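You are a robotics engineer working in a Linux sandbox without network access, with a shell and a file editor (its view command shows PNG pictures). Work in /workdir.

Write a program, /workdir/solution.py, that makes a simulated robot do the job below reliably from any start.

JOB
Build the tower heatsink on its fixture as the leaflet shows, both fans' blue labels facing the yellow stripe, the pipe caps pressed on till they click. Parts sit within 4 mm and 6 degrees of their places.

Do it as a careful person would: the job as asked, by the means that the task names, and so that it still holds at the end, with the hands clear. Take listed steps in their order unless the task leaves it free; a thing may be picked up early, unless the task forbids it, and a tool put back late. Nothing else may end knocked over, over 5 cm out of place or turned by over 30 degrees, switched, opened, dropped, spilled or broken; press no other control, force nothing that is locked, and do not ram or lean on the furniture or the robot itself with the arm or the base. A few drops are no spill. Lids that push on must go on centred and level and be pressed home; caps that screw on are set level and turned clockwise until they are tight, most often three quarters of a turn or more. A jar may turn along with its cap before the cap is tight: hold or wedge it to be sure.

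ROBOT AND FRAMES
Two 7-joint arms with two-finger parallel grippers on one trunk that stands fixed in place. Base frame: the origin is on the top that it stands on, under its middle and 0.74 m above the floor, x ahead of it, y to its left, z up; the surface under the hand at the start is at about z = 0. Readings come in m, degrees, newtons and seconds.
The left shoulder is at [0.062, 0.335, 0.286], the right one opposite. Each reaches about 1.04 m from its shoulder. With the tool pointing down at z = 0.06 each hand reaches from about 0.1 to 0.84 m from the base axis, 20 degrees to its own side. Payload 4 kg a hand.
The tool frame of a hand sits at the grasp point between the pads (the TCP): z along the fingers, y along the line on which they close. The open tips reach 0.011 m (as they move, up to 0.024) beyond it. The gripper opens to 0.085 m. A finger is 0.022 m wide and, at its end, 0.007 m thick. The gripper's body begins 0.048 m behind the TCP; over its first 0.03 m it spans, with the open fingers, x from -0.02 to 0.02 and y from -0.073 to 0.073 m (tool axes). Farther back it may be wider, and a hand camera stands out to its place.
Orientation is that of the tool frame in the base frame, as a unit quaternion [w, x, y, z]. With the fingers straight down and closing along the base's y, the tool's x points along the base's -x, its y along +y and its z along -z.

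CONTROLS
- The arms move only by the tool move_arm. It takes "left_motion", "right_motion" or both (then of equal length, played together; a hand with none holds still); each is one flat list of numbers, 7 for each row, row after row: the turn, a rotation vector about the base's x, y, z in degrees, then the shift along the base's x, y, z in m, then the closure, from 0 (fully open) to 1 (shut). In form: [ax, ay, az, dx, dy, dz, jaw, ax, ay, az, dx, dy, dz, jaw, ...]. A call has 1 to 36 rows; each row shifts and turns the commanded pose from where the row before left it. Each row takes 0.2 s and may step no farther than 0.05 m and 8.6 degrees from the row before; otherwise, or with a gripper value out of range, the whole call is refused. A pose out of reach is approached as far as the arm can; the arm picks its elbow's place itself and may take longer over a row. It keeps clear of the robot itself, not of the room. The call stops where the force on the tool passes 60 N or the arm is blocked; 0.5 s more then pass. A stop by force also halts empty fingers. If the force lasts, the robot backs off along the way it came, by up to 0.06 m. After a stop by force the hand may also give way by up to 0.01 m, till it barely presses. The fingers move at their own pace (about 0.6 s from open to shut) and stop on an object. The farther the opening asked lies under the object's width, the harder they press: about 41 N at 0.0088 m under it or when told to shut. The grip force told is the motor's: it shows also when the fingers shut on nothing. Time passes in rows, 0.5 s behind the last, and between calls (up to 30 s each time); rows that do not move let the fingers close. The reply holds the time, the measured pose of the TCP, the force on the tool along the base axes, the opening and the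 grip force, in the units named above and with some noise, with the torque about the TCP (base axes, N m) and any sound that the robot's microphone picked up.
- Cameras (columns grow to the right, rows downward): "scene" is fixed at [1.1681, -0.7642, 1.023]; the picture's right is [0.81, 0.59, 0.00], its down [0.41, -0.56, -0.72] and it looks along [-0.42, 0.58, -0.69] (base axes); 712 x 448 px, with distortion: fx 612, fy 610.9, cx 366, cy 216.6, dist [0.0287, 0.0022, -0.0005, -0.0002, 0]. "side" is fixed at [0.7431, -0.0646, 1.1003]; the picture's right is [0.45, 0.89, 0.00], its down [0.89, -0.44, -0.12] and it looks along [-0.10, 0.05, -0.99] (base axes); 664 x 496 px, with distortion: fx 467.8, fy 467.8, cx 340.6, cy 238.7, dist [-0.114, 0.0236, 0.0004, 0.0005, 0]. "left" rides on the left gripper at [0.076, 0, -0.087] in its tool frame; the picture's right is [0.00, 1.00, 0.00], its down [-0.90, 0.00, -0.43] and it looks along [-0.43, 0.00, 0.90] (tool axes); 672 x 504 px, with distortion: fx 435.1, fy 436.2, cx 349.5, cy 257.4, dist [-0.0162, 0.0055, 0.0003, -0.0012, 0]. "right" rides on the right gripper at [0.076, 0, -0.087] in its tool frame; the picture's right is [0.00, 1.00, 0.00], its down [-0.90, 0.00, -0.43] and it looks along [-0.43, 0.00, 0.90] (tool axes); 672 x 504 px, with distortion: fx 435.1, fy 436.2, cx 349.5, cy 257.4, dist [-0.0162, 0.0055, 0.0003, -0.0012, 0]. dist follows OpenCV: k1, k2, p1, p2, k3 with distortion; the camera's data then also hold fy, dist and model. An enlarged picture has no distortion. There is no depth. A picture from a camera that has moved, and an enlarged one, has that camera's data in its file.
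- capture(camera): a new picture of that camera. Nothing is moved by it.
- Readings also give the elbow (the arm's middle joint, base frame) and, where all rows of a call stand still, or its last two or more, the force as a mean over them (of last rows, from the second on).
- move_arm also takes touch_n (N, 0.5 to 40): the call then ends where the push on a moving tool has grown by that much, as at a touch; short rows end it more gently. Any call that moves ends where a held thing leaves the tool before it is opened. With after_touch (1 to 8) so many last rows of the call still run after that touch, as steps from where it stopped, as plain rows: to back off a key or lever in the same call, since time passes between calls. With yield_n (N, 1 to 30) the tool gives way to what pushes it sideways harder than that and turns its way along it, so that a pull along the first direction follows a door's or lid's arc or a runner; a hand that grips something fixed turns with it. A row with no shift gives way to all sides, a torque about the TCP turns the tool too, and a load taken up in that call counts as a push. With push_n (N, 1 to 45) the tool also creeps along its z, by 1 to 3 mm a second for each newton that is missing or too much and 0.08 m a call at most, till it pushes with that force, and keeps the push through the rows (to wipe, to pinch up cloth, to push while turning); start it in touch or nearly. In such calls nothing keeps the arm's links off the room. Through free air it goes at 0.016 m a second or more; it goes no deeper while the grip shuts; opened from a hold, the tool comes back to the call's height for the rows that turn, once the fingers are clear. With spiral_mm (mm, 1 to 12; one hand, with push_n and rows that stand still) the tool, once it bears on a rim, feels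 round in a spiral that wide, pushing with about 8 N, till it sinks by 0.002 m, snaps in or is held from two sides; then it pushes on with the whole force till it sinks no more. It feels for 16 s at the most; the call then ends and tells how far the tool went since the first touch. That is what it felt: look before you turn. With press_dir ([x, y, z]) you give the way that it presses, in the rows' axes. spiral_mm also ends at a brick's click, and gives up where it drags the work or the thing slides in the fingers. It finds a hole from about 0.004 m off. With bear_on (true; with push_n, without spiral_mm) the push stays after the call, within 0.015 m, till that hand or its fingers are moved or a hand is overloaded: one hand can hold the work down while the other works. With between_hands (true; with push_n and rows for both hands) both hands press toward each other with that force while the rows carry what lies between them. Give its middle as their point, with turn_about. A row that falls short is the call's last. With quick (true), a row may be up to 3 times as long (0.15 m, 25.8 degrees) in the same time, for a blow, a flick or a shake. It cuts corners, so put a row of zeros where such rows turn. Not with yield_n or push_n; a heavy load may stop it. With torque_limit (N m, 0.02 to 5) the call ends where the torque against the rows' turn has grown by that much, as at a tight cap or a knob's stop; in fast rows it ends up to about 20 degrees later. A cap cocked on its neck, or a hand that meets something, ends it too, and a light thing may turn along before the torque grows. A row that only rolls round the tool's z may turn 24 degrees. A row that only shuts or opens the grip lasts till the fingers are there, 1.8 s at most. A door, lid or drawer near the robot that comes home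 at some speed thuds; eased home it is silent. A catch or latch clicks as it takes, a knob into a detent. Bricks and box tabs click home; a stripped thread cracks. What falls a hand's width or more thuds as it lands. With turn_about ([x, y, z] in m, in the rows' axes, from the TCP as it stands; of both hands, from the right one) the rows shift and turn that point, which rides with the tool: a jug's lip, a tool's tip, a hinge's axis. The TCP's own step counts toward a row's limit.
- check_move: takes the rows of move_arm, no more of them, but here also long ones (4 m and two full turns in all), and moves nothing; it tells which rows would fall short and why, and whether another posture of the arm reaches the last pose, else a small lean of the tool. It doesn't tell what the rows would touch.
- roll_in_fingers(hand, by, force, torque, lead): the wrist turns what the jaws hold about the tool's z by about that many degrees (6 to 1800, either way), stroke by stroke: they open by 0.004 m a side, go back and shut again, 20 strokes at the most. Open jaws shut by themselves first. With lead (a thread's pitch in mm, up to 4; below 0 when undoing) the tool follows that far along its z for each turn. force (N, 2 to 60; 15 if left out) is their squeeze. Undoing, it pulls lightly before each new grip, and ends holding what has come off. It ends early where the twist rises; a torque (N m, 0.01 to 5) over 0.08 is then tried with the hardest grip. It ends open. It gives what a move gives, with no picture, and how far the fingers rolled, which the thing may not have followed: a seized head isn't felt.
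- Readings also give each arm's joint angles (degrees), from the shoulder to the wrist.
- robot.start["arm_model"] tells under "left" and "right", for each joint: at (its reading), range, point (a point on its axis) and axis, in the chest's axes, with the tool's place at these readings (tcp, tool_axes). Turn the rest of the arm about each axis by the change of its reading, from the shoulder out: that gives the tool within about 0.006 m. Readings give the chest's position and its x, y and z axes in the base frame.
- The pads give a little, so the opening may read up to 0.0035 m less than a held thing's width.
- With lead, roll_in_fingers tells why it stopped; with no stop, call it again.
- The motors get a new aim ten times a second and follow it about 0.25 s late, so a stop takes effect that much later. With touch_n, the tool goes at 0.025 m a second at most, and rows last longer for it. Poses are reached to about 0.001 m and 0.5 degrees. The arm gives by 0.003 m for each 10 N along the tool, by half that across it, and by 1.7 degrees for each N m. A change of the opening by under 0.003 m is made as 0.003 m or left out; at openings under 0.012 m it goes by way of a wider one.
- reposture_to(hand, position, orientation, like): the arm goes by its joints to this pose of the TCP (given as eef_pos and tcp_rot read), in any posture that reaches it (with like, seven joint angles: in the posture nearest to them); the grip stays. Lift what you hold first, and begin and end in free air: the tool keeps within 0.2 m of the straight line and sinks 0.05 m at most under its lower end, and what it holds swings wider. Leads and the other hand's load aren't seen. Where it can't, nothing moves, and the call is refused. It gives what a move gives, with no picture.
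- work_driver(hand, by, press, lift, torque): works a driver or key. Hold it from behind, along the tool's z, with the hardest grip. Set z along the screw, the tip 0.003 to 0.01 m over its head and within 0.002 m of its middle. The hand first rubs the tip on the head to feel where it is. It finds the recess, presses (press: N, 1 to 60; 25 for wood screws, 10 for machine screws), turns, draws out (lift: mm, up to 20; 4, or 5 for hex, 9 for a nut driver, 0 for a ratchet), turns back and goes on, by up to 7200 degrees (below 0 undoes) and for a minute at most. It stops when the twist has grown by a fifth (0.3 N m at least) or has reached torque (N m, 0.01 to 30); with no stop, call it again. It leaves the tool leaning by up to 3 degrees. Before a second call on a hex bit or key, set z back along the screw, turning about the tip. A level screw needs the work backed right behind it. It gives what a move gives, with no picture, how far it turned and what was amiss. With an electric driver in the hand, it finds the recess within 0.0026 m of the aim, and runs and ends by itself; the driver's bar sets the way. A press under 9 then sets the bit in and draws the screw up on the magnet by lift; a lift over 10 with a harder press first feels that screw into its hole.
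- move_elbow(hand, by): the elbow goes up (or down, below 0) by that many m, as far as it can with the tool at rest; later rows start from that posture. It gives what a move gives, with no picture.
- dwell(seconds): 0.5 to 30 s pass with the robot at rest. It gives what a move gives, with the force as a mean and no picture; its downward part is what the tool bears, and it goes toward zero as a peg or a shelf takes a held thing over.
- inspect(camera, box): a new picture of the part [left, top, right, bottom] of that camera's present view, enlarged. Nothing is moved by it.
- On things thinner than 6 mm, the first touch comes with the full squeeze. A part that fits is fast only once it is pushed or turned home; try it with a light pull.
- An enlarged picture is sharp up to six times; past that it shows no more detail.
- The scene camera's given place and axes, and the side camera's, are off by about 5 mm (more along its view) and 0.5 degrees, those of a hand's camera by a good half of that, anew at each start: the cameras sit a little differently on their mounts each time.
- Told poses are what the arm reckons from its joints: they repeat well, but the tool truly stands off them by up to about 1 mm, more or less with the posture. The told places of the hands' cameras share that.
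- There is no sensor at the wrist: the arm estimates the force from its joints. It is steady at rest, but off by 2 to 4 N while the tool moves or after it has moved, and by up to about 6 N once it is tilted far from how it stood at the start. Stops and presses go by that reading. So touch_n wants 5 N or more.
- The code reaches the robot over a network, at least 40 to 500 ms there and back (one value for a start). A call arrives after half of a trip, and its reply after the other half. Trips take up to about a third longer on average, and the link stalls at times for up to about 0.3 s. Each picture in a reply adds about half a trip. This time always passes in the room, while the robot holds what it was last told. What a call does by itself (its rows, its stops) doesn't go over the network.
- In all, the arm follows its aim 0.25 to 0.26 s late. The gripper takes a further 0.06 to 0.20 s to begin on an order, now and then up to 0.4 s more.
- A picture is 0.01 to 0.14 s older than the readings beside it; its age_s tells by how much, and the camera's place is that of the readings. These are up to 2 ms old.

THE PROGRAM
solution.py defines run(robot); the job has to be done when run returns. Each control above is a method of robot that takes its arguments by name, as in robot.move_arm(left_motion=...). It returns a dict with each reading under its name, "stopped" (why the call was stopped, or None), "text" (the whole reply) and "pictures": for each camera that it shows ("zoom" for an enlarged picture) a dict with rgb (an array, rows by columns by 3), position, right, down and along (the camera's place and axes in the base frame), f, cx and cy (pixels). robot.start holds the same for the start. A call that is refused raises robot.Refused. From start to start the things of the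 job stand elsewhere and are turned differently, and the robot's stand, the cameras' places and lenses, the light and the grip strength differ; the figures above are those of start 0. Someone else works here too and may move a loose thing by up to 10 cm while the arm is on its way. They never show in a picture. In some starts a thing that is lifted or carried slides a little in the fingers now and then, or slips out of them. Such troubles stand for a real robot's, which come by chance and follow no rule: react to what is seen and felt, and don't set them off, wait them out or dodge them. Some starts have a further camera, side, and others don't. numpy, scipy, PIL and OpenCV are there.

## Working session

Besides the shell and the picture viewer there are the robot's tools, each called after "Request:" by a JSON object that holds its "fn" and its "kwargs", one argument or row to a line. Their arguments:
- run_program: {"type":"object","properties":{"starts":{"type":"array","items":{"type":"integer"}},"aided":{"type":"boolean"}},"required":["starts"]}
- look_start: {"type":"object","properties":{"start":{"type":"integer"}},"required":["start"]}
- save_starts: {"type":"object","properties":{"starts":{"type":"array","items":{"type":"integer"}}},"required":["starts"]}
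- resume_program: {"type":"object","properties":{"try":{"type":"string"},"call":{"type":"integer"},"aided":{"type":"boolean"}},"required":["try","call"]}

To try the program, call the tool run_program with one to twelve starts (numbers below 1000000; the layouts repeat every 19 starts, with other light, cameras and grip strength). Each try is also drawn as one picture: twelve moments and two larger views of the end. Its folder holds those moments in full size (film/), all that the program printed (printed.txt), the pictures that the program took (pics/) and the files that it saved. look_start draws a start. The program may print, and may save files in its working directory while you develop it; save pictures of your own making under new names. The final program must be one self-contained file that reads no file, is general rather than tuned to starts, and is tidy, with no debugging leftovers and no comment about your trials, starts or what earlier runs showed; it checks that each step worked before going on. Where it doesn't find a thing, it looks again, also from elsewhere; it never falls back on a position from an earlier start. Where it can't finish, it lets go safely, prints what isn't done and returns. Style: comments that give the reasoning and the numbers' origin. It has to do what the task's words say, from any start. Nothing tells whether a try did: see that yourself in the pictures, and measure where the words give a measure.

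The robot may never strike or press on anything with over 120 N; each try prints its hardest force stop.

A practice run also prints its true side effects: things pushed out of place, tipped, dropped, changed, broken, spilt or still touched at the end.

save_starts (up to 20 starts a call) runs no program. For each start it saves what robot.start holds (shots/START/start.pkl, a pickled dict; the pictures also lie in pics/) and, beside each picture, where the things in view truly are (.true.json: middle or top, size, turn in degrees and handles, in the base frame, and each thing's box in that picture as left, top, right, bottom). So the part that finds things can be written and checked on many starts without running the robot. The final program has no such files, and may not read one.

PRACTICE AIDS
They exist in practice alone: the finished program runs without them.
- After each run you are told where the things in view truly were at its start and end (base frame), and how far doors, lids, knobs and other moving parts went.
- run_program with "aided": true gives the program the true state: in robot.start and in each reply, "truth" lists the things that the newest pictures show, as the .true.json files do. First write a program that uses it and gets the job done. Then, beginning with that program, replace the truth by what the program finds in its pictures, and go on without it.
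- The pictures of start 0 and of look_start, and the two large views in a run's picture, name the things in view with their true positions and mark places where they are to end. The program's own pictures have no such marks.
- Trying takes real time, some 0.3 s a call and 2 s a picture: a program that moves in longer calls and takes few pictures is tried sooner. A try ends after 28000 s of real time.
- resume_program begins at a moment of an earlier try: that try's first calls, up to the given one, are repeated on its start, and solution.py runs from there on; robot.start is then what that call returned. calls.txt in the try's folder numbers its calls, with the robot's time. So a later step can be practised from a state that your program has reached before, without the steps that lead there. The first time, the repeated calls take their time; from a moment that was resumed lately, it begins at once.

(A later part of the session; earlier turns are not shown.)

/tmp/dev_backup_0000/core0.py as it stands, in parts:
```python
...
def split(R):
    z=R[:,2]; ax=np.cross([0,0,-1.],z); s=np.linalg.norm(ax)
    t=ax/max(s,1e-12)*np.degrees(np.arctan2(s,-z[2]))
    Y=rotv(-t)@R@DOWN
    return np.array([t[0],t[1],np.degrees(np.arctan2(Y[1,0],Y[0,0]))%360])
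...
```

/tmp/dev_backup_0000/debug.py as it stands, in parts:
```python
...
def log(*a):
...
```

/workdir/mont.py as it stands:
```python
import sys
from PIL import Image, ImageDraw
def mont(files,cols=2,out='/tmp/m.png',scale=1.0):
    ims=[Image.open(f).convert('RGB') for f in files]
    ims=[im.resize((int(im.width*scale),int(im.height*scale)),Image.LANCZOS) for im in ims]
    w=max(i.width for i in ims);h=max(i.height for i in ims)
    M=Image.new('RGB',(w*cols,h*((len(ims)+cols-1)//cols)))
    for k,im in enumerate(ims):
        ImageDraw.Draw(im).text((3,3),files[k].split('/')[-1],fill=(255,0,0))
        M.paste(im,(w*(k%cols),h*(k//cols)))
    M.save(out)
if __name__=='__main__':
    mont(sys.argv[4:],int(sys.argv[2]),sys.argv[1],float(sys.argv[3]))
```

Request:
{"fn": "resume_program", "kwargs": {
  "try": "065_start102",
  "call": 185
}}

```text
start 102: the program ran to its end; ended at 640 s after 78 calls; force stops 0; side effects: none; picture: runs/067_start102/film.png
truly, at the start (base frame, m): base block middle [0.635, -0.195, 0.018], turned 90.0 degrees; spring bracket middle [0.56, -0.195, 0.021], turned 90.0 degrees; fan cradle middle [0.445, -0.19, 0.021], turned 90.0 degrees; tower fan middle [0.62, 0.362, 0.046], turned 89.0 degrees; tower fan middle [0.535, 0.363, 0.046], turned 89.0 degrees; fin pack middle [0.629, 0.202, 0.013], turned 89.0 degrees; fin pack middle [0.555, 0.203, 0.013], turned 89.0 degrees; fin pack middle [0.481, 0.204, 0.013], turned 89.0 degrees; fin pack middle [0.407, 0.205, 0.013], turned 89.0 degrees; fin pack middle [0.435, 0.365, 0.013], turned 89.0 degrees; top cover middle [0.46, -0.35, 0.015], turned 90.0 degrees; short heat pipe middle [0.57, -0.41, 0.082], turned 90.0 degrees; short heat pipe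 middle [0.57, -0.37, 0.082], turned 90.0 degrees; short heat pipe middle [0.57, -0.33, 0.082], turned 90.0 degrees; short heat pipe middle [0.57, -0.29, 0.082], turned 90.0 degrees; pipe cap middle [0.635, -0.41, 0.017], turned 90.0 degrees
truly, at the end (base frame, m): base block middle [0.55, 0.0, 0.03], turned 90.0 degrees; spring bracket middle [0.551, 0.0, 0.049], turned 90.0 degrees; fan cradle middle [0.551, 0.0, 0.06], turned 89.0 degrees; tower fan middle [0.62, 0.362, 0.046], turned 89.0 degrees; tower fan middle [0.535, 0.363, 0.046], turned 89.0 degrees; fin pack middle [0.629, 0.202, 0.013], turned 89.0 degrees; fin pack middle [0.555, 0.203, 0.013], turned 89.0 degrees; fin pack middle [0.481, 0.204, 0.013], turned 89.0 degrees; fin pack middle [0.407, 0.205, 0.013], turned 89.0 degrees; fin pack middle [0.435, 0.365, 0.013], turned 89.0 degrees; top cover middle [0.46, -0.35, 0.015], turned 90.0 degrees; short heat pipe middle [0.55, -0.033, 0.098], turned 89.0 degrees; short heat pipe middle [0.551, 0.033, 0.098], turned 79.0 degrees; short heat pipe middle [0.551, 0.011, 0.098], turned 88.0 degrees; short heat pipe middle [0.55, -0.011, 0.098], turned 78.0 degrees; pipe cap middle [0.635, -0.41, 0.017], turned 90.0 degrees
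Setback: after the drop
Setback: the fan cradle had to be set down for a better grip
```

Request:
{"fn": "resume_program", "kwargs": {
  "try": "065_start104",
  "call": 186
}}

```text
start 104: the program ran to its end; ended at 768 s after 127 calls; force stops 0; side effects: none; picture: runs/068_start104/film.png
truly, at the start (base frame, m): base block middle [0.585, -0.195, 0.018], turned 90.0 degrees; spring bracket middle [0.51, -0.195, 0.021], turned 90.0 degrees; fan cradle middle [0.395, -0.19, 0.021], turned 90.0 degrees; tower fan middle [0.57, 0.35, 0.046], turned 90.0 degrees; tower fan middle [0.485, 0.35, 0.046], turned 90.0 degrees; fin pack middle [0.581, 0.19, 0.013], turned 90.0 degrees; fin pack middle [0.507, 0.19, 0.013], turned 90.0 degrees; fin pack middle [0.433, 0.19, 0.013], turned 90.0 degrees; fin pack middle [0.359, 0.19, 0.013], turned 90.0 degrees; fin pack middle [0.385, 0.35, 0.013], turned 90.0 degrees; top cover middle [0.41, -0.35, 0.015], turned 90.0 degrees; short heat pipe middle [0.52, -0.41, 0.082], turned 90.0 degrees; short heat pipe middle [0.52, -0.37, 0.082], turned 90.0 degrees; short heat pipe middle [0.52, -0.33, 0.082], turned 90.0 degrees; short heat pipe middle [0.52, -0.29, 0.082], turned 90.0 degrees; pipe cap middle [0.585, -0.41, 0.017], turned 90.0 degrees
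truly, at the end (base frame, m): base block middle [0.5, 0.0, 0.03], turned 90.0 degrees; spring bracket middle [0.501, 0.001, 0.049], turned 90.0 degrees; fan cradle middle [0.501, 0.0, 0.06], turned 90.0 degrees; tower fan middle [0.57, 0.35, 0.046], turned 90.0 degrees; tower fan middle [0.485, 0.35, 0.046], turned 90.0 degrees; fin pack middle [0.581, 0.19, 0.013], turned 90.0 degrees; fin pack middle [0.507, 0.19, 0.013], turned 90.0 degrees; fin pack middle [0.433, 0.19, 0.013], turned 90.0 degrees; fin pack middle [0.359, 0.19, 0.013], turned 90.0 degrees; fin pack middle [0.385, 0.35, 0.013], turned 90.0 degrees; top cover middle [0.41, -0.35, 0.015], turned 90.0 degrees; short heat pipe middle [0.501, -0.033, 0.098], turned 90.0 degrees; short heat pipe middle [0.501, -0.011, 0.098], turned 91.0 degrees; short heat pipe middle [0.501, 0.034, 0.098], turned 99.0 degrees; short heat pipe middle [0.501, 0.011, 0.098], turned 90.0 degrees; pipe cap middle [0.585, -0.41, 0.017], turned 90.0 degrees
Setback: after the drop
Setback: the fan cradle had to be set down for a better grip
Setback: the fan cradle had to be set down for a better grip
Setback: the fan cradle slipped out of the fingers
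```

```bash
cd /workdir && for r in runs/06[6-8]_*; do echo == $r; grep -vE "      mv|survey|sift|^press" $r/log.txt | cut -c1-160; done
```

```text
== runs/066_start101
---- fan cradle [0, 0, 0] 425.4
TROUBLE after the drop [ 500.6  -34.8  251.  -107.4 -107.4  -33.3]
seated fan cradle [-3.6 -2.9  0.2  0.   0.  -0. ] q 0.26/0.13 #1
seated fan cradle [ 2.5  2.3 -0.1  0.1 -0.1  0.9] q 0.29/0.09 #2
seated fan cradle [ 3.9 -0.2  0.9 -0.  -0.2  0.1] q 0.38/0.10 #3
askew fan cradle True [322.  -46.   32.4  -0.1  -0.2   8.8] 3 [321.1 -46.   30.3  -0.1   0.    8.8] q 0.98/0.98 #9
close fan cradle [320.8 -46.5  30.5   0.1   0.    8.8] q 0.95/0.87 #10
TROUBLE the fan cradle slipped out of the fingers [ 347.8  -53.3  309.4 -113.8   44.9   28.4]
askew fan cradle True [319.6  85.6  35.4   0.   -0.  113.8] 3 [318.9  85.9  34.3   0.6  -3.7 113. ] q 0.96/0.81 #17
close fan cradle [318.6  86.2  34.6   3.3   0.5 -66.9] q 0.92/0.65 #18
TROUBLE the fan cradle had to be set down for a better grip [354.7  -1.8  89.9 127.1 127.5   0.2]
askew fan cradle True [354.8  -1.4  32.6  -0.1  -0.    0.3] 3 [354.4  -1.5  30.5  -0.    0.    0.2] q 0.97/0.98 #24
close fan cradle [354.   -1.9  30.5   0.1   0.    0.2] q 0.95/0.77 #25
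TROUBLE the fan cradle had to be set down for a better grip [354.1 -76.3  90.7 -89.2  89.3  54. ]
askew fan cradle False [354.7  -4.4  31.8  -0.   -0.   -0.2] 3 [354.3  -3.6  27.5  -0.1   0.1  -0.4] q 0.99/0.98 #29
close fan cradle [354.   -3.8  27.9  -0.    0.   -0.4] q 1.00/1.00 #30
held fan cradle [ 0.1 -0.2  0.4 -0.2  0.1 -0.2] q 0.99/1.00 #31
entry False 116.2 [ 2.3 -0.2 -3.4]
seat True 0.1 [-0.5  0.2 -2.9] [ 0.4  0.   0.1  0.1 -0.   0.1]
seated fan cradle [0.7 0.5 0.2 0.1 0.  0.2] q 0.97/0.94 #32
== runs/067_start102
---- fan cradle [0, 0, 0] 424.4
TROUBLE after the drop [ 550.7  -35.   250.7 -107.6 -107.2  -33.9]
seated fan cradle [-3.3  2.6  0.5  0.  -0.1  0.4] q 0.29/0.12 #1
seated fan cradle [ 2.9  2.9  0.2 -0.   0.   0.1] q 0.24/0.04 #2
seated fan cradle [-4.  -1.4 -0.4  0.1  0.2  0.1] q 0.45/0.02 #3
askew fan cradle True [434.2  12.6  37.3  -0.   -0.  165. ] 3 [434.6  11.8  40.7 -14.4  -1.9 163.5] q 0.99/0.99 #9
close fan cradle [434.   12.2  40.1   1.4  -9.8 -15.8] q 0.94/0.81 #10
TROUBLE the fan cradle had to be set down for a better grip [404.7 -76.6  90.4 -88.9  89.8  53.5]
askew fan cradle False [406.7  -5.9  31.6  -0.    0.    0. ] 3 [406.2  -5.6  27.3  -0.    0.    0.1] q 0.99/0.98 #14
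close fan cradle [405.8  -5.1  26.7  -0.    0.    0.2] q 1.00/1.00 #15
held fan cradle [ 0.3 -0.2  0.2  0.1 -0.   0.2] q 1.00/1.00 #16
entry False 116.5 [-2.5  1.3  0.7]
seat True -0.3 [-1.6  0.5  0.1] [ 0.4  0.1 -0.3  0.   0.2 -0.4]
seated fan cradle [ 0.5 -0.2 -0.2  0.   0.  -0.3] q 0.93/0.81 #17
== runs/068_start104
---- fan cradle [0, 0, 0] 406.6
TROUBLE after the drop [ 499.9  -33.8  269.3 -107.8 -107.   -33.8]
seated fan cradle [-3.7  2.3  0.4 -0.   0.  -0.2] q 0.17/0.00 #1
seated fan cradle [ 3.4  2.4 -0.3  0.1 -0.1  0.6] q 0.21/0.06 #2
seated fan cradle [ 3.7 -0.5  0.2  0.  -0.1 -0.1] q 0.30/0.00 #3
close fan cradle [340.8 -42.6  31.    0.   -0.  -30. ] q 0.52/0.00 #5
askew fan cradle False [342.6 -42.7  32.5  -0.   -0.  149.9] 3 [341.2 -42.9  30.1  -1.    0.3 150. ] q 0.47/0.00 #8
askew fan cradle True [343.1 -42.5  33.5  -0.3  -0.1 149.9] 3 [341.  -42.8  30.1   0.   -0.  150. ] q 0.99/0.99 #12
close fan cradle [340.7 -42.8  30.1  -0.   -0.1 -30. ] q 0.87/0.42 #13
TROUBLE the fan cradle had to be set down for a better grip [353.9  -0.6  83.8 127.2 127.2  -0.2]
askew fan cradle True [354.6   0.2  32.5   0.    0.   -0. ] 3 [354.1   0.4  29.9  -0.1   0.    0. ] q 0.99/1.00 #20
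close fan cradle [353.9   0.1  30.6   0.1  -0.1  -0.1] q 0.96/0.96 #21
TROUBLE the fan cradle had to be set down for a better grip [354.8 -74.4  89.2 -89.5  89.   53.8]
askew fan cradle False [354.2 -10.8  31.9  -0.    0.   -0.1] 3 [353.6 -10.3  27.   -0.1   0.1  -0.1] q 1.00/0.99 #25
close fan cradle [353.3 -10.5  27.3  -0.    0.   -0.2] q 1.00/1.00 #26
TROUBLE the fan cradle slipped out of the fingers [ 352.   -43.7  220.  -108.4 -106.6  -34.6]
close fan cradle [360.7 -91.7  31.1  -4.9   1.4  31.4] q 1.00/1.00 #28
close fan cradle [360.5 -92.   31.3  -4.9   1.4  31.4] q 1.00/1.00 #29
held fan cradle [ 0.2 -0.2  0.3  0.1 -0.   0.2] q 1.00/1.00 #30
entry False 118.0 [-0.7 -0.2 -4.4]
seat True 0.1 [-1.6 -0.2 -1.6] [ 0.4 -0.4  0.1  0.2 -0.1 -0.1]
seated fan cradle [ 0.6 -0.4 -0.1  0.1  0.1  0.2] q 0.96/0.94 #31
```

Request:
{"fn": "resume_program", "kwargs": {
  "try": "065_start106",
  "call": 331
}}

```text
start 106: the program ran to its end; ended at 835 s after 39 calls; force stops 0; side effects: none; picture: runs/069_start106/film.png
truly, at the start (base frame, m): base block middle [0.585, -0.195, 0.018], turned 90.0 degrees; spring bracket middle [0.51, -0.195, 0.021], turned 90.0 degrees; fan cradle middle [0.395, -0.19, 0.021], turned 90.0 degrees; tower fan middle [0.57, 0.35, 0.046], turned 90.0 degrees; tower fan middle [0.485, 0.35, 0.046], turned 90.0 degrees; fin pack middle [0.581, 0.19, 0.013], turned 90.0 degrees; fin pack middle [0.507, 0.19, 0.013], turned 90.0 degrees; fin pack middle [0.433, 0.19, 0.013], turned 90.0 degrees; fin pack middle [0.359, 0.19, 0.013], turned 90.0 degrees; fin pack middle [0.385, 0.35, 0.013], turned 90.0 degrees; top cover middle [0.41, -0.35, 0.015], turned 90.0 degrees; short heat pipe middle [0.52, -0.41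, 0.082], turned 90.0 degrees; short heat pipe middle [0.52, -0.37, 0.082], turned 90.0 degrees; short heat pipe middle [0.52, -0.33, 0.082], turned 90.0 degrees; short heat pipe middle [0.52, -0.29, 0.082], turned 90.0 degrees; pipe cap middle [0.585, -0.41, 0.017], turned 90.0 degrees
truly, at the end (base frame, m): base block middle [0.5, 0.0, 0.03], turned 89.0 degrees; spring bracket middle [0.5, 0.0, 0.049], turned 89.0 degrees; fan cradle middle [0.501, 0.0, 0.06], turned 90.0 degrees; tower fan middle [0.57, 0.35, 0.046], turned 90.0 degrees; tower fan middle [0.485, 0.35, 0.046], turned 90.0 degrees; fin pack middle [0.501, 0.0, 0.121], turned 90.0 degrees; fin pack middle [0.501, 0.0, 0.079], turned 90.0 degrees; fin pack middle [0.501, 0.0, 0.135], turned 90.0 degrees; fin pack middle [0.501, 0.0, 0.093], turned 89.0 degrees; fin pack middle [0.501, 0.0, 0.107], turned 89.0 degrees; top cover middle [0.406, -0.35, 0.015], turned 90.0 degrees; short heat pipe middle [0.5, -0.033, 0.098], turned 101.0 degrees; short heat pipe middle [0.5, -0.011, 0.098], turned 101.0 degrees; short heat pipe middle [0.501, 0.033, 0.098], turned 100.0 degrees; short heat pipe middle [0.5, 0.011, 0.098], turned 101.0 degrees; pipe cap middle [0.581, -0.409, 0.017], turned 90.0 degrees
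Setback: after the drop
```

Request:
{"fn": "resume_program", "kwargs": {
  "try": "065_start109",
  "call": 289
}}

```text
start 109: the program ran to its end; ended at 970 s after 125 calls; force stops 0; side effects: none; picture: runs/070_start109/film.png
truly, at the start (base frame, m): base block middle [0.585, -0.195, 0.018], turned 90.0 degrees; spring bracket middle [0.51, -0.195, 0.021], turned 90.0 degrees; fan cradle middle [0.395, -0.19, 0.021], turned 90.0 degrees; tower fan middle [0.57, 0.35, 0.046], turned 90.0 degrees; tower fan middle [0.485, 0.35, 0.046], turned 90.0 degrees; fin pack middle [0.581, 0.19, 0.013], turned 90.0 degrees; fin pack middle [0.507, 0.19, 0.013], turned 90.0 degrees; fin pack middle [0.433, 0.19, 0.013], turned 90.0 degrees; fin pack middle [0.359, 0.19, 0.013], turned 90.0 degrees; fin pack middle [0.385, 0.35, 0.013], turned 90.0 degrees; top cover middle [0.41, -0.35, 0.015], turned 90.0 degrees; short heat pipe middle [0.52, -0.41, 0.082], turned 90.0 degrees; short heat pipe middle [0.52, -0.37, 0.082], turned 90.0 degrees; short heat pipe middle [0.52, -0.33, 0.082], turned 90.0 degrees; short heat pipe middle [0.52, -0.29, 0.082], turned 90.0 degrees; pipe cap middle [0.585, -0.41, 0.017], turned 90.0 degrees
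truly, at the end (base frame, m): base block middle [0.5, 0.0, 0.03], turned 90.0 degrees; spring bracket middle [0.501, 0.0, 0.049], turned 90.0 degrees; fan cradle middle [0.5, 0.0, 0.06], turned 89.0 degrees; tower fan middle [0.57, 0.35, 0.046], turned 90.0 degrees; tower fan middle [0.485, 0.35, 0.046], turned 90.0 degrees; fin pack middle [0.5, 0.0, 0.107], turned 90.0 degrees; fin pack middle [0.5, 0.0, 0.121], turned 89.0 degrees; fin pack middle [0.5, 0.001, 0.135], turned -91.0 degrees; fin pack middle [0.5, 0.0, 0.079], turned 89.0 degrees; fin pack middle [0.5, 0.0, 0.093], turned 90.0 degrees; top cover middle [0.41, -0.35, 0.015], turned 90.0 degrees; short heat pipe middle [0.5, -0.033, 0.098], turned 101.0 degrees; short heat pipe middle [0.5, -0.011, 0.098], turned 101.0 degrees; short heat pipe middle [0.501, 0.033, 0.098], turned 101.0 degrees; short heat pipe middle [0.5, 0.011, 0.098], turned 101.0 degrees; pipe cap middle [0.585, -0.41, 0.017], turned 90.0 degrees
Setback: after the drop
Setback: the fin pack had to be set down for a better grip
Setback: the fin pack would not go down to its seat
```

Request:
{"fn": "resume_program", "kwargs": {
  "try": "065_start110",
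  "call": 251
}}

```text
start 110: the program ran to its end; ended at 787 s after 37 calls; force stops 0; side effects: none; picture: runs/071_start110/film.png
truly, at the start (base frame, m): base block middle [0.585, -0.245, 0.018], turned 90.0 degrees; spring bracket middle [0.51, -0.245, 0.021], turned 90.0 degrees; fan cradle middle [0.395, -0.24, 0.021], turned 90.0 degrees; tower fan middle [0.568, 0.317, 0.046], turned 91.0 degrees; tower fan middle [0.483, 0.315, 0.046], turned 91.0 degrees; fin pack middle [0.583, 0.157, 0.013], turned 91.0 degrees; fin pack middle [0.509, 0.155, 0.013], turned 91.0 degrees; fin pack middle [0.435, 0.154, 0.013], turned 91.0 degrees; fin pack middle [0.362, 0.152, 0.013], turned 91.0 degrees; fin pack middle [0.383, 0.312, 0.013], turned 91.0 degrees; top cover middle [0.41, -0.4, 0.015], turned 90.0 degrees; short heat pipe middle [0.52, -0.46, 0.082], turned 90.0 degrees; short heat pipe middle [0.52, -0.42, 0.082], turned 90.0 degrees; short heat pipe middle [0.52, -0.38, 0.082], turned 90.0 degrees; short heat pipe middle [0.52, -0.34, 0.082], turned 90.0 degrees; pipe cap middle [0.585, -0.46, 0.017], turned 90.0 degrees
truly, at the end (base frame, m): base block middle [0.5, -0.05, 0.03], turned 90.0 degrees; spring bracket middle [0.5, -0.051, 0.049], turned 90.0 degrees; fan cradle middle [0.501, -0.051, 0.06], turned 90.0 degrees; tower fan middle [0.568, 0.317, 0.046], turned 91.0 degrees; tower fan middle [0.483, 0.315, 0.046], turned 91.0 degrees; fin pack middle [0.592, 0.035, 0.02], turned 46.0 degrees; fin pack middle [0.501, -0.051, 0.079], turned 90.0 degrees; fin pack middle [0.501, -0.05, 0.107], turned 90.0 degrees; fin pack middle [0.501, -0.05, 0.093], turned 90.0 degrees; fin pack middle [0.383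, 0.312, 0.013], turned 91.0 degrees; top cover middle [0.41, -0.4, 0.015], turned 90.0 degrees; short heat pipe middle [0.501, -0.083, 0.098], turned 101.0 degrees; short heat pipe middle [0.501, -0.061, 0.098], turned 101.0 degrees; short heat pipe middle [0.501, -0.017, 0.098], turned 101.0 degrees; short heat pipe middle [0.501, -0.039, 0.098], turned 101.0 degrees; pipe cap middle [0.585, -0.46, 0.017], turned 90.0 degrees
Setback: after the drop
```

```bash
cd /workdir && for r in runs/069_* runs/07[01]_*; do echo == $r; grep -vE "      mv|survey|sift|^press" $r/log.txt | cut -c1-160; done
```

```text
== runs/069_start106
---- fin pack [0, 0, 56] 750.8
TROUBLE after the drop [ 500.5   45.3  267.6  114.9 -115.7   21.7]
seated fin pack [ 0.7 -3.1  0.5 -0.  -0.  -0.1] q 0.44/0.27 #1
seated fin pack [ 3.1  2.  -0.1  0.  -0.  -1.4] q 0.75/0.76 #2
seated fin pack [ 0.7 -1.7 -0.3 -0.1  0.  -0. ] q 0.48/0.22 #3
close fin pack [400.8 117.7  20.6  -0.   -0.  -80.9] q 1.00/1.00 #5
close fin pack [400.9 117.9  20.6  -0.    0.  -80.9] q 1.00/1.00 #6
held fin pack [ 0.2  0.   0.7 -0.1 -0.1  0.3] q 0.99/1.00 #7
entry False 33.5 [0.9 1.2 0.1]
seat True 0.5 [ 0.7  0.5 -0.2] [ 0.7 -0.6  0.5 -0.1 -0.3  0.4]
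seated fin pack [ 0.8 -0.8  0.5 -0.   0.   0.3] q 1.00/1.00 #8
== runs/070_start109
---- fin pack [0, 0, 56] 676.1
TROUBLE after the drop [ 499.7   44.1  250.6  115.1 -115.4   22.4]
seated fin pack [ 1.4 -0.7 -0.2  0.1 -0.  -0.8] q 0.25/0.17 #1
seated fin pack [ 2.3  1.4 -0.1 -0.   0.   0.3] q 0.42/0.24 #2
seated fin pack [ 1.4 -0.8  0.5  0.2 -0.1  0.1] q 0.38/0.18 #3
close fin pack [319.6  51.6  14.9  -0.1  -0.1  64.3] q 1.00/1.00 #5
close fin pack [319.5  51.7  14.7  -0.   -0.   64.3] q 0.99/1.00 #6
TROUBLE the fin pack had to be set down for a better grip [ 353.2    1.9   66.4  126.6 -128.    -0. ]
askew fin pack False [353.7   1.9  19.5  -0.   -0.   -0.6] 3 [353.5   1.6  14.3  -0.1   0.3  -0.6] q 1.00/1.00 #10
close fin pack [353.6   1.6  14.7  -0.1   0.3  -0.7] q 1.00/1.00 #11
held fin pack [ 0.2 -0.   0.1  0.1 -0.2  0.3] q 0.99/1.00 #12
entry True 46.0 [-0.4  1.1  1.8]
seat True 46.0 [-0.4  1.1  1.8] [ 0.6 -0.  46.  -0.  -0.  -0.2]
held fin pack [ 0.  0. -0.  0. -0. -0.] q 1.00/1.00 #13
entry True 45.8 [-0.1 -0.1  1.6]
seat True 45.8 [-0.1 -0.1  1.6] [ 0.8 -0.  45.8 -0.3 -0.4  0.3]
held fin pack [-0.  0.  0.  0.  0. -0.] q 1.00/1.00 #14
entry True 45.6 [0.  0.3 1.9]
seat True 45.6 [0.  0.3 1.9] [ 0.7  0.1 45.6  0.5  0.3  0.3]
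held fin pack [ 0.  0.  0.  0. -0. -0.] q 1.00/1.00 #15
entry True 45.3 [0.8 1.1 0.3]
seat True 45.3 [0.8 1.1 0.3] [ 0.6  0.2 45.3 -0.4 -0.2 -0.2]
TROUBLE the fin pack would not go down to its seat [ 500.    45.6  220.9  114.6 -115.3   22. ]
askew fin pack False [353.6   2.2  19.5   0.    0.   -0.6] 3 [353.1   1.6  14.1  -0.2   0.2  -0.7] q 1.00/1.00 #19
close fin pack [353.2   1.7  14.5  -0.1   0.2  -0.7] q 1.00/1.00 #20
held fin pack [ 0.5 -0.2 -0.1  0.  -0.2  0.5] q 0.99/1.00 #21
entry False 32.9 [ 0.1  1.7 -0.2]
seat True 0.4 [-0.2  2.2  1.6] [ 0.2  0.2  0.4 -0.   0.2 -0.2]
seated fin pack [ 0.3  0.   0.6 -0.1  0.  -0.2] q 1.00/1.00 #22
== runs/071_start110
---- fin pack [0, 0, 28] 691.9
TROUBLE after the drop [ 502.6    3.8  266.3  114.9 -115.3   22.1]
seated fin pack [-0.1 -0.4 -0.  -0.   0.   0.1] q 0.51/0.12 #1
seated fin pack [ 3.6  3.   0.1 -0.   0.1  0.2] q 0.54/0.17 #2
seated fin pack [ 0.  -2.6 -0.2 -0.1 -0.   0.1] q 0.56/0.22 #3
close fin pack [433.8 154.   20.4   0.    0.    1.3] q 1.00/1.00 #5
close fin pack [434.5 153.2  20.7   0.    0.    1.2] q 1.00/1.00 #6
held fin pack [ 0.3 -0.6 -0.  -0.   0.1  0.4] q 0.99/1.00 #7
entry False 61.6 [-0.3  0.  -0.7]
seat True 0.0 [-0.2 -0.1  0.5] [-0.2  0.1  0.  -0.2  0.1 -0.3]
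seated fin pack [-0.2  0.4 -0.3  0.1  0.1 -0.2] q 1.00/1.00 #8
```

```bash
cd /workdir && python3 - <<'EOF'
import glob,re
for f in sorted(glob.glob('/workdir/runs/0[2-7]*/log.txt')):
    if int(f.split('/')[-2][:3])<26: continue
    kind=None;n=0;trouble=False
    for l in open(f):
        if l.startswith('----'): kind=l[5:30].strip(); trouble=False
        if l.startswith(('TROUBLE','DROP')): trouble=True
        if l.startswith('entry True') and not kind.startswith(('heat','base')) and float(l.split()[2])>6: print(f.split('/')[-2],kind,trouble,l.strip())
EOF
grep -vE "      mv|^press" runs/071_start110/log.txt | cut -c1-160 | sed -n 5,20p; grep -vE "      mv|survey|sift|^press" runs/065_start108/log.txt | cut -c1-160 | sed -n '/DROP pipe cap/,$p' | head -70
```

```text
055_start135 fin pack [0, 0, 28] 618.5 False entry True 72.9 [ 0.3 -0.4  0.4]
055_start146 fin pack [0, 0, 14] 547.7 False entry True 87.9 [-1.1 -0.4  2. ]
070_start109 fin pack [0, 0, 56] 676.1 True entry True 46.0 [-0.4  1.1  1.8]
070_start109 fin pack [0, 0, 56] 676.1 True entry True 45.8 [-0.1 -0.1  1.6]
070_start109 fin pack [0, 0, 56] 676.1 True entry True 45.6 [0.  0.3 1.9]
070_start109 fin pack [0, 0, 56] 676.1 True entry True 45.3 [0.8 1.1 0.3]
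seated fin pack [ 0.  -2.6 -0.2 -0.1 -0.   0.1] q 0.56/0.22 #3
survey fin pack [22. 52.] [435.2 154.7  19.8  -0.    0.    1.4] q 0.96/1.00
survey fin pack [22. 52.] [593.7  36.9  20.    0.    0.  137.1] q 0.66/0.47
survey fin pack [22. 52.] [435.8 132.6  20.1   0.   -0.    1.6] q 0.64/0.46
survey fin pack [22. 52.] [579.   21.2  19.8   0.    0.  137. ] q 0.64/0.24
close fin pack [433.8 154.   20.4   0.    0.    1.3] q 1.00/1.00 #5
close fin pack [434.5 153.2  20.7   0.    0.    1.2] q 1.00/1.00 #6
held fin pack [ 0.3 -0.6 -0.  -0.   0.1  0.4] q 0.99/1.00 #7
entry False 61.6 [-0.3  0.  -0.7]
seat True 0.0 [-0.2 -0.1  0.5] [-0.2  0.1  0.  -0.2  0.1 -0.3]
seated fin pack [-0.2  0.4 -0.3  0.1  0.1 -0.2] q 1.00/1.00 #8
DROP pipe cap 0.28 from [ 584.3 -419.6   27. ] at [ 537.9 -197.6  226.4]  thud
TROUBLE dropped on purpose [ 537.9 -197.6  226.4  126.8  127.5    0. ]
close pipe cap [ 584.7 -339.9   27.     0.     0.     0. ] q 1.00/1.00 #186
close pipe cap [ 584.6 -339.7   27.     0.     0.     0. ] q 1.00/1.00 #187
held pipe cap [ 0.  -0.5 -0.5 -0.   0.3 -0. ] q 0.98/1.00 #188
entry False 5.7 [-2.1 -0.5  2.8]
seat True 1.0 [ 0.6 -0.9  1.8] [ 0.1 -0.3  1.   0.3 -0.4 -0.3]
on cap 0.3 0
seated pipe cap [-0.4 -0.7 -0.   0.   0.   0. ] q 1.00/1.00 #189
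---- pipe cap [0, 11, 0] 1612.6
close pipe cap [ 584.6 -379.7   27.     0.     0.     0. ] q 1.00/1.00 #191
close pipe cap [ 584.7 -379.6   27.     0.     0.     0. ] q 1.00/1.00 #192
held pipe cap [ 0.  -0.5 -0.6  0.1  0.2  0. ] q 1.00/1.00 #193
entry False 5.3 [-1.8  0.8  2.2]
seat True 1.2 [-2.4 -0.4  2.9] [ 0.8  0.3  1.2  0.   0.2 -0.2]
on cap 0.5 0
seated pipe cap [-0.1 -0.7 -0.   0.   0.   0. ] q 1.00/1.00 #194
---- pipe cap [0, -11, 0] 1687.8
close pipe cap [ 584.7 -459.9   27.     0.     0.     0. ] q 1.00/1.00 #195
close pipe cap [ 584.7 -459.9   27.     0.     0.     0. ] q 1.00/1.00 #196
held pipe cap [ 0.  -0.5  0.   0.   0.3 -0. ] q 1.00/1.00 #197
entry False 5.9 [-1.2  0.3  0.7]
seat True 0.8 [-1.1  0.   2.9] [ 0.7  0.1  0.8  0.1  0.1 -0.2]
on cap 0.4 0
seated pipe cap [-0.8 -0.8 -0.   0.   0.   0. ] q 1.00/1.00 #198
---- pipe cap [0, -33, 0] 1751.9
askew pipe cap True [ 557.  -354.4   13.8   -0.    -0.    11.4] 3 [ 553.  -354.6   13.6    1.6    0.2    8.9] q 0.94/0.93 #219
close pipe cap [ 552.8 -354.4   13.9    1.6    0.2    9. ] q 0.92/0.85 #220
touched at pick [ 551.  -344.6   53.4  107.2  125.6  -17.9] [ 551.1 -343.4   34.3  107.3  125.6  -17.4]
close pipe cap [ 552.6 -354.9   14.1    1.6    0.2    9. ] q 0.98/1.00 #221
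touched at pick [ 552.7 -356.3   51.6 -116.6 -135.9   -1.6] [ 552.8 -355.5   33.  -116.1 -135.9   -1.6]
close pipe cap [ 553.8 -354.9   13.8    1.6    0.2    8.9] q 0.94/0.92 #222
touched at pick [ 554.8 -355.8   51.3 -136.2  116.1    1.8] [ 553.9 -355.4   32.8 -136.   116.3    2. ]
askew pipe cap True [ 622.3 -414.8   13.8   -0.    -0.     0.2] 3 [ 623.7 -416.3    5.7   -0.4  -23.8 -177.4] q 0.38/0.18 #225
askew pipe cap True [ 622.  -460.5   13.7    0.    -0.    -0.9] 3 [ 623.9 -462.9    6.4   13.1   -0.6   -1.3] q 0.36/0.11 #228
askew pipe cap True [ 622.2 -442.1   13.8    0.     0.     0.2] 3 [ 623.9 -463.     7.1    1.1    0.    -0.1] q 0.33/0.04 #231
askew pipe cap True [ 623.8 -455.7   13.7   -0.    -0.     1.8] 3 [ 623.6 -463.2    5.4   13.3    0.1   -0.2] q 0.33/0.15 #251
askew pipe cap True [ 438.5 -122.1   25.8   -0.    -0.    90.3] 3 [ 439.2 -105.5    6.6    0.6    0.7   89.9] q 0.33/0.00 #282
askew pipe cap True [ 621.4 -433.5   13.8   -0.    -0.  -179.9] 3 [ 623.7 -415.4    4.8  -13.6    0.7    1.6] q 0.33/0.11 #299
askew pipe cap False [ 564.7 -115.4   27.     0.     0.     0. ] 3 [ 562.4 -121.8   17.2    0.     0.     0. ] q 0.26/0.10 #303
askew pipe cap True [623.2 136.9  13.8  -0.   -0.    0.4] 3 [ 623.9  133.     5.    -0.2  -23.  -177.9] q 0.41/0.14 #321
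askew pipe cap True [623.5  87.9  13.8   0.    0.    0.3] 3 [624.   87.3   4.2  17.    0.2   0.2] q 0.33/0.17 #324
askew pipe cap True [223.4  75.3  13.7   0.   -0.  179.5] 3 [ 227.1   72.6   18.5   -0.3  -17.6 -174.2] q 0.28/0.11 #340
askew pipe cap True [621.5 109.6  13.8  -0.    0.    0.3] 3 [624.   86.9   7.   -0.4   0.    0.2] q 0.36/0.00 #343
askew pipe cap True [258.2  95.7  13.9  -0.    0.    1.9] 3 [243.5 104.3  22.3  -3.6  -0.2   1.9] q 0.39/0.15 #346
FAILED no loose pipe cap was found that could be taken
```

```bash
cd /workdir && grep -vE "      mv|survey|sift|^press" runs/065_start105/log.txt | cut -c1-160 | sed -n '/DROP spring/,/DROP fan cradle/p' | head -70;  grep -vE "      mv|survey|sift|^press" runs/065_start106/log.txt | cut -c1-160 | sed -n '/---- spring/,/---- fan cradle/p' | head -40
```

```text
DROP spring bracket 0.55 from [ 509.2 -195.2   17.8] at [499.8 -58.5 228.5] 
TROUBLE dropped on purpose [ 499.8  -58.5  228.5 -104.3 -105.5  -36.1]
seated spring bracket [ 0.3  3.1  0.1  0.1  0.  -0.4] q 0.29/0.00 #39
seated spring bracket [ 0.4 -3.4 -0.2 -0.  -0.2 -0.4] q 0.26/0.00 #40
seated spring bracket [-0.1 -0.5 -0.4 -0.  -0.  -0.4] q 0.25/0.00 #41
askew spring bracket False [ 512.  -123.7   17.3   -0.     0.     3.1] 3 [ 511.1 -121.8   25.5    5.9    0.7    2.9] q 0.76/0.10 #45
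askew spring bracket True [ 510.8 -100.1   31.6    0.     0.     2.8] 3 [ 511.2 -122.    26.1    6.     0.4    2.9] q 0.96/0.94 #55
close spring bracket [ 511.1 -122.7   26.3    6.1    0.4    2.9] q 1.00/1.00 #56
TROUBLE the spring bracket had to be set down for a better grip [354.9 -83.2 128.6 -90.   89.2  54.2]
askew spring bracket False [355.  -36.2  16.8   0.    0.   -0.2] 3 [353.7 -34.6   2.8  -0.1   0.6   0.6] q 0.95/0.84 #68
close spring bracket [344.9 -35.1   3.3  -0.1   0.6   3. ] q 0.06/0.00 #69
askew spring bracket False [354.7 -35.3   7.7  -0.   -0.    0.7] 3 [345.4 -51.    2.4   1.8   0.9   1.8] q 0.14/0.00 #72
askew spring bracket True [355.6 -37.1  20.   -0.   -0.    0.5] 3 [345.9 -51.1   0.3  -0.1  -8.3   2.3] q 0.13/0.00 #75
askew spring bracket True [355.3 -81.7  19.9   0.    0.   -0.5] 3 [348.2 -72.5   8.2  -5.4  12.3   4.5] q 0.09/0.00 #78
askew spring bracket False [385.4  13.7  16.6  -0.   -0.    2.2] 3 [380.8  22.8   3.1  -0.1   0.4   2.3] q 0.95/0.89 #82
close spring bracket [380.5  22.3   3.7  -0.    0.4   2.3] q 0.95/0.75 #83
touched at pick [ 383.2  -36.1   22.8 -103.  -107.2  -35.2] [ 382.9  -36.    19.1 -103.  -107.   -35.1]
close spring bracket [380.6  22.7   3.8   0.1   0.4   2.3] q 0.91/0.75 #84
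TROUBLE the fingers did not close on the spring bracket [ 382.5   22.7   26.6 -124.6 -129.6    0.2]
seated spring bracket [-0.8 -1.5 -0.2  0.   0.1 -0.4] q 0.37/0.00 #85
seated spring bracket [ 0.3 -2.2 -0.2 -0.  -0.1 -0.5] q 0.23/0.00 #86
seated spring bracket [-0.1 -0.7 -0.  -0.2  0.  -0.4] q 0.30/0.08 #87
askew spring bracket False [379.7  22.2  16.8  -0.   -0.    2.5] 3 [378.7  22.3   2.6   0.    0.7   3.4] q 0.95/0.88 #105
close spring bracket [378.3  22.    3.7   0.1   0.6   3.4] q 0.93/0.75 #106
touched at pick [ 382.5  -36.    22.9 -102.  -107.7  -34.8] [ 381.9  -36.3   19.  -101.8 -107.6  -34.5]
close spring bracket [378.7  22.1   3.6   0.1   0.6   3.4] q 0.89/0.62 #107
TROUBLE the fingers did not close on the spring bracket [ 380.3   23.1   27.  -123.2 -131.1   -0. ]
askew spring bracket False [377.1  22.6  16.8   0.    0.    3.1] 3 [376.3  22.2   2.9  -0.1   0.5   2.8] q 0.97/0.92 #124
close spring bracket [375.7  22.1   3.8  -0.    0.4   2.8] q 0.94/0.75 #125
touched at pick [ 379.8  -36.3   22.9 -102.3 -108.   -34.9] [ 378.7  -36.2   19.2 -102.4 -107.4  -34.8]
close spring bracket [376.3  21.8   3.7   0.1   0.4   2.9] q 0.90/0.75 #126
TROUBLE the fingers did not close on the spring bracket [ 378.    23.4   26.3 -123.9 -129.5    0.2]
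askew spring bracket False [371.2  22.    7.8  -0.   -0.    4.4] 3 [370.2  22.    2.9  -0.    0.5   4.5] q 0.96/0.88 #143
close spring bracket [369.9  21.7   3.5   0.    0.5   4.5] q 0.95/0.75 #144
touched at pick [ 375.   -36.9   22.6 -100.3 -108.9  -34.8] [ 374.6  -36.5   18.9 -100.7 -108.6  -34.2]
close spring bracket [370.   21.7   3.8   0.1   0.5   4.5] q 0.91/0.75 #145
TROUBLE the fingers did not close on the spring bracket [ 371.3   22.8   27.  -122.4 -131.6    0.2]
askew spring bracket False [360.3  22.3  16.9  -0.    0.    1.5] 3 [358.6  22.6   3.2  -0.    0.4   2.2] q 0.96/0.85 #162
close spring bracket [358.   22.2   3.7   0.    0.3   2.2] q 0.93/0.75 #163
touched at pick [ 361.6  -36.6   22.8 -102.8 -106.8  -35.6] [ 360.4  -36.1   19.  -103.  -106.9  -35.2]
close spring bracket [358.5  22.2   3.6   0.1   0.4   2.2] q 0.89/0.62 #164
TROUBLE the spring bracket had to be set down for a better grip [444.3 -62.   80.9 126.8 127.5  -0.2]
seated spring bracket [-0.5  3.1 -0.6  0.   0.1 -0.4] q 0.41/0.08 #165
seated spring bracket [ 0.5 -1.5 -0.5  0.  -0.4 -0.4] q 0.22/0.00 #166
seated spring bracket [-0.  -1.3 -1.2 -0.1 -0.  -0.4] q 0.32/0.00 #167
askew spring bracket False [445.2 -62.   18.5  -0.    0.    0.3] 3 [444.3 -61.7  21.   -0.    0.3   0.5] q 0.88/0.71 #171
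close spring bracket [444.  -61.7  21.7   0.    0.3   0.4] q 0.93/0.88 #172
held spring bracket [-0.3 -0.2  0.1 -0.   0.2  0.2] q 0.86/0.71 #173
entry False 119.9 [-2.7 -1.3  1.8]
seat True 0.3 [-2.9 -1.8  2. ] [-0.1 -0.1  0.3  0.1  0.2 -0.3]
seated spring bracket [ 0.5  0.5  0.  -0.1 -0.2 -0.3] q 0.80/0.70 #174
---- fan cradle [0, 0, 0] 1273.2
close fan cradle [ 393.8 -190.1   33.4    0.1    0.1    0. ] q 1.00/1.00 #176
close fan cradle [ 393.9 -190.1   33.8    0.1    0.     0. ] q 1.00/1.00 #177
DROP fan cradle 0.75 from [ 393.9 -190.1   33.8] at [499.8 -33.7 224.5] 
---- spring bracket [0, 0, 0] 308.0
close spring bracket [ 511.3 -194.9   17.4    0.    -0.    -0.2] q 0.91/0.75 #37
close spring bracket [ 511.  -195.2   17.2    0.    -0.1   -0.2] q 0.93/0.75 #38
TROUBLE the spring bracket slipped out of the fingers [ 509.9 -253.1  198.  -105.6 -105.3  -36.3]
close spring bracket [ 511.7 -209.9   17.2    0.    -0.     0. ] q 0.94/0.75 #40
close spring bracket [ 511.5 -210.2   17.1    0.    -0.1    0. ] q 0.94/0.75 #41
held spring bracket [ 2.5 -0.8  2.2  0.1 -2.6 -0.1] q 0.35/0.21 #42
held spring bracket [ 0.9 -0.6 -6.7  0.  -5.9  0.1] q 0.33/0.14 #43
TROUBLE the spring bracket could not be made out in the fingers [ 471.2  -57.6  220.  -105.3 -105.6  -35.9]
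close spring bracket [ 509.7 -206.1   17.4    0.    -0.     1.4] q 0.94/0.75 #45
close spring bracket [ 509.5 -206.4   17.     0.    -0.     1.4] q 0.93/0.75 #46
held spring bracket [ 0.4  0.1 -0.3  0.  -0.   0.3] q 0.88/0.62 #47
entry False 119.9 [-0.9  0.6 -0.6]
seat True 0.2 [-0.1  0.9 -0.7] [ 0.4 -0.3  0.2 -0.  -0.2  0. ]
seated spring bracket [ 1.1  0.8  0.6 -0.1  0.1  0. ] q 0.86/0.75 #48
---- fan cradle [0, 0, 0] 466.5
```

```bash
cd /workdir && grep -A5 -E "#(84|107|126|145|164)$" runs/065_start105/log.txt | cut -c1-230; python3 mont.py /tmp/a.png 2 1.0 runs/065_start105/o084_close.jpg runs/065_start105/o107_close.jpg runs/065_start105/o069_close.jpg runs/065_start105/o164_close.jpg
```

```text
close spring bracket [380.6  22.7   3.8   0.1   0.4   2.3] q 0.91/0.75 #84
      mv r 706.0 [381.4  22.4  42. ] d [ 0.6 -0.3 -0.2] F [0.4 0.3 1.7] w 51.8 q [ 65  44  28 100 -29  43  70]  
      mv r 708.0 [380.7  22.2  23.7] d [ 0.  -0.5  0. ] F [0.9 0.7 0. ] w 51.8 q [ 64  46  26 100 -30  41  71] {'touch_n': 9} 
      mv r 710.0 [382.6  22.9  26.5] d [1.9 0.2 2.8] F [-0.3  0.4  5.5] w 0.0 q [ 64  46  27 100 -30  41  71]  
      mv r 712.4 [382.5  22.7  26.6] d [-0.1 -0.2  0.1] F [-1.2 -0.2  0.4] w 52.6 q [ 64  46  26 100 -30  41  70]  
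TROUBLE the fingers did not close on the spring bracket [ 382.5   22.7   26.6 -124.6 -129.6    0.2]
--
close spring bracket [378.7  22.1   3.6   0.1   0.6   3.4] q 0.89/0.62 #107
      mv r 834.8 [379.3  22.2  41.9] d [ 0.2  0.2 -0.1] F [0.6 2.3 0.3] w 52.6 q [ 29  46 -30  99  31  44  20]  
      mv r 836.8 [379.3  22.5  23.6] d [0.4 0.5 0.1] F [0.4 1.4 2.6] w 52.6 q [ 30  48 -28  99  32  41  19] {'touch_n': 9} 
      mv r 839.0 [380.4  23.1  26.6] d [1.5 1.1 3.1] F [0.  1.4 4.1] w 0.0 q [ 30  48 -28  99  32  41  19]  
      mv r 841.2 [380.3  23.1  27. ] d [-0.1  0.   0.4] F [-0.3  0.1  0.4] w 51.8 q [ 30  48 -28  99  32  41  19]  
TROUBLE the fingers did not close on the spring bracket [ 380.3   23.1   27.  -123.2 -131.1   -0. ]
--
close spring bracket [376.3  21.8   3.7   0.1   0.4   2.9] q 0.90/0.75 #126
      mv r 934.7 [375.9  22.2  40. ] d [-0.7  0.4 -2.1] F [0.2 0.2 1.5] w 51.8 q [ 33  45 -23  99  24  41  24]  
      mv r 935.7 [375.6  21.4  41.9] d [-1.  -0.4 -0.2] F [-1.7  0.3  0.9] w 51.8 q [ 33  45 -23  99  24  41  25]  
      mv r 936.7 [376.7  22.2  41.5] d [ 0.1  0.4 -0.6] F [-1.2 -0.7  1.6] w 51.8 q [ 33  45 -23  99  24  41  25]  
      mv r 938.7 [376.9  21.7  23.1] d [ 0.4 -0.1 -0.5] F [-0.5 -1.4  0.5] w 51.8 q [ 33  47 -22 100  24  39  24] {'touch_n': 9} 
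      mv r 940.9 [378.   23.2  26.5] d [1.5 1.4 2.9] F [0.6 0.5 5.3] w 0.0 q [ 33  46 -22 100  24  39  24]  
--
close spring bracket [370.   21.7   3.8   0.1   0.5   4.5] q 0.91/0.75 #145
      mv r 1037.5 [370.5  22.2  40.3] d [ 0.1  0.5 -1.9] F [-0.5  0.6  2.2] w 52.6 q [ 41  43 -11 100  12  38  36]  
      mv r 1038.6 [370.4  21.9  41.5] d [ 0.   0.2 -0.7] F [0.5 2.3 1.8] w 52.6 q [ 41  42 -11 100  12  38  36]  
      mv r 1040.5 [370.4  21.9  23.1] d [ 0.2  0.2 -0.6] F [-0.6  1.9  2.9] w 52.6 q [ 41  44 -11 101  12  36  35] {'touch_n': 9} 
      mv r 1042.5 [371.4  22.9  26.5] d [1.2 1.2 2.8] F [0.9 0.  6.5] w 0.0 q [ 41  44 -11 101  12  36  35]  
      mv r 1045.0 [371.3  22.8  27. ] d [-0.1 -0.1  0.5] F [-1.7  0.8  1.3] w 52.6 q [ 41  44 -11 101  12  36  35]  
--
close spring bracket [358.5  22.2   3.6   0.1   0.4   2.2] q 0.89/0.62 #164
      mv r 1137.0 [357.8  21.9  40. ] d [-1.  -0.3 -2. ] F [-1.9  1.   1.5] w 52.6 q [ 62  42  19 103 -20  39  61]  
      mv r 1138.0 [358.1  22.7  41.3] d [-0.7  0.5 -0.7] F [-1.9 -0.8  0.5] w 52.6 q [ 62  42  19 103 -20  39  61]  
      mv r 1140.0 [358.1  22.2  22.9] d [-0.5  0.  -0.6] F [0.1 1.9 2.5] w 52.6 q [ 61  44  18 103 -21  37  61] {'touch_n': 9} 
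      mv r 1141.6 [358.3  22.3  23. ] d [-0.3  0.1 -0.5] F [-0.7 -0.2  1.3] w 38.2 q [ 61  44  18 103 -21  37  61]  
      mv r 1143.2 [358.2  22.3  53.5] d [-0.4  0.1  0. ] F [ 0.   0.5 -0.3] w 38.2 q [ 62  41  19 102 -19  41  60]  
```

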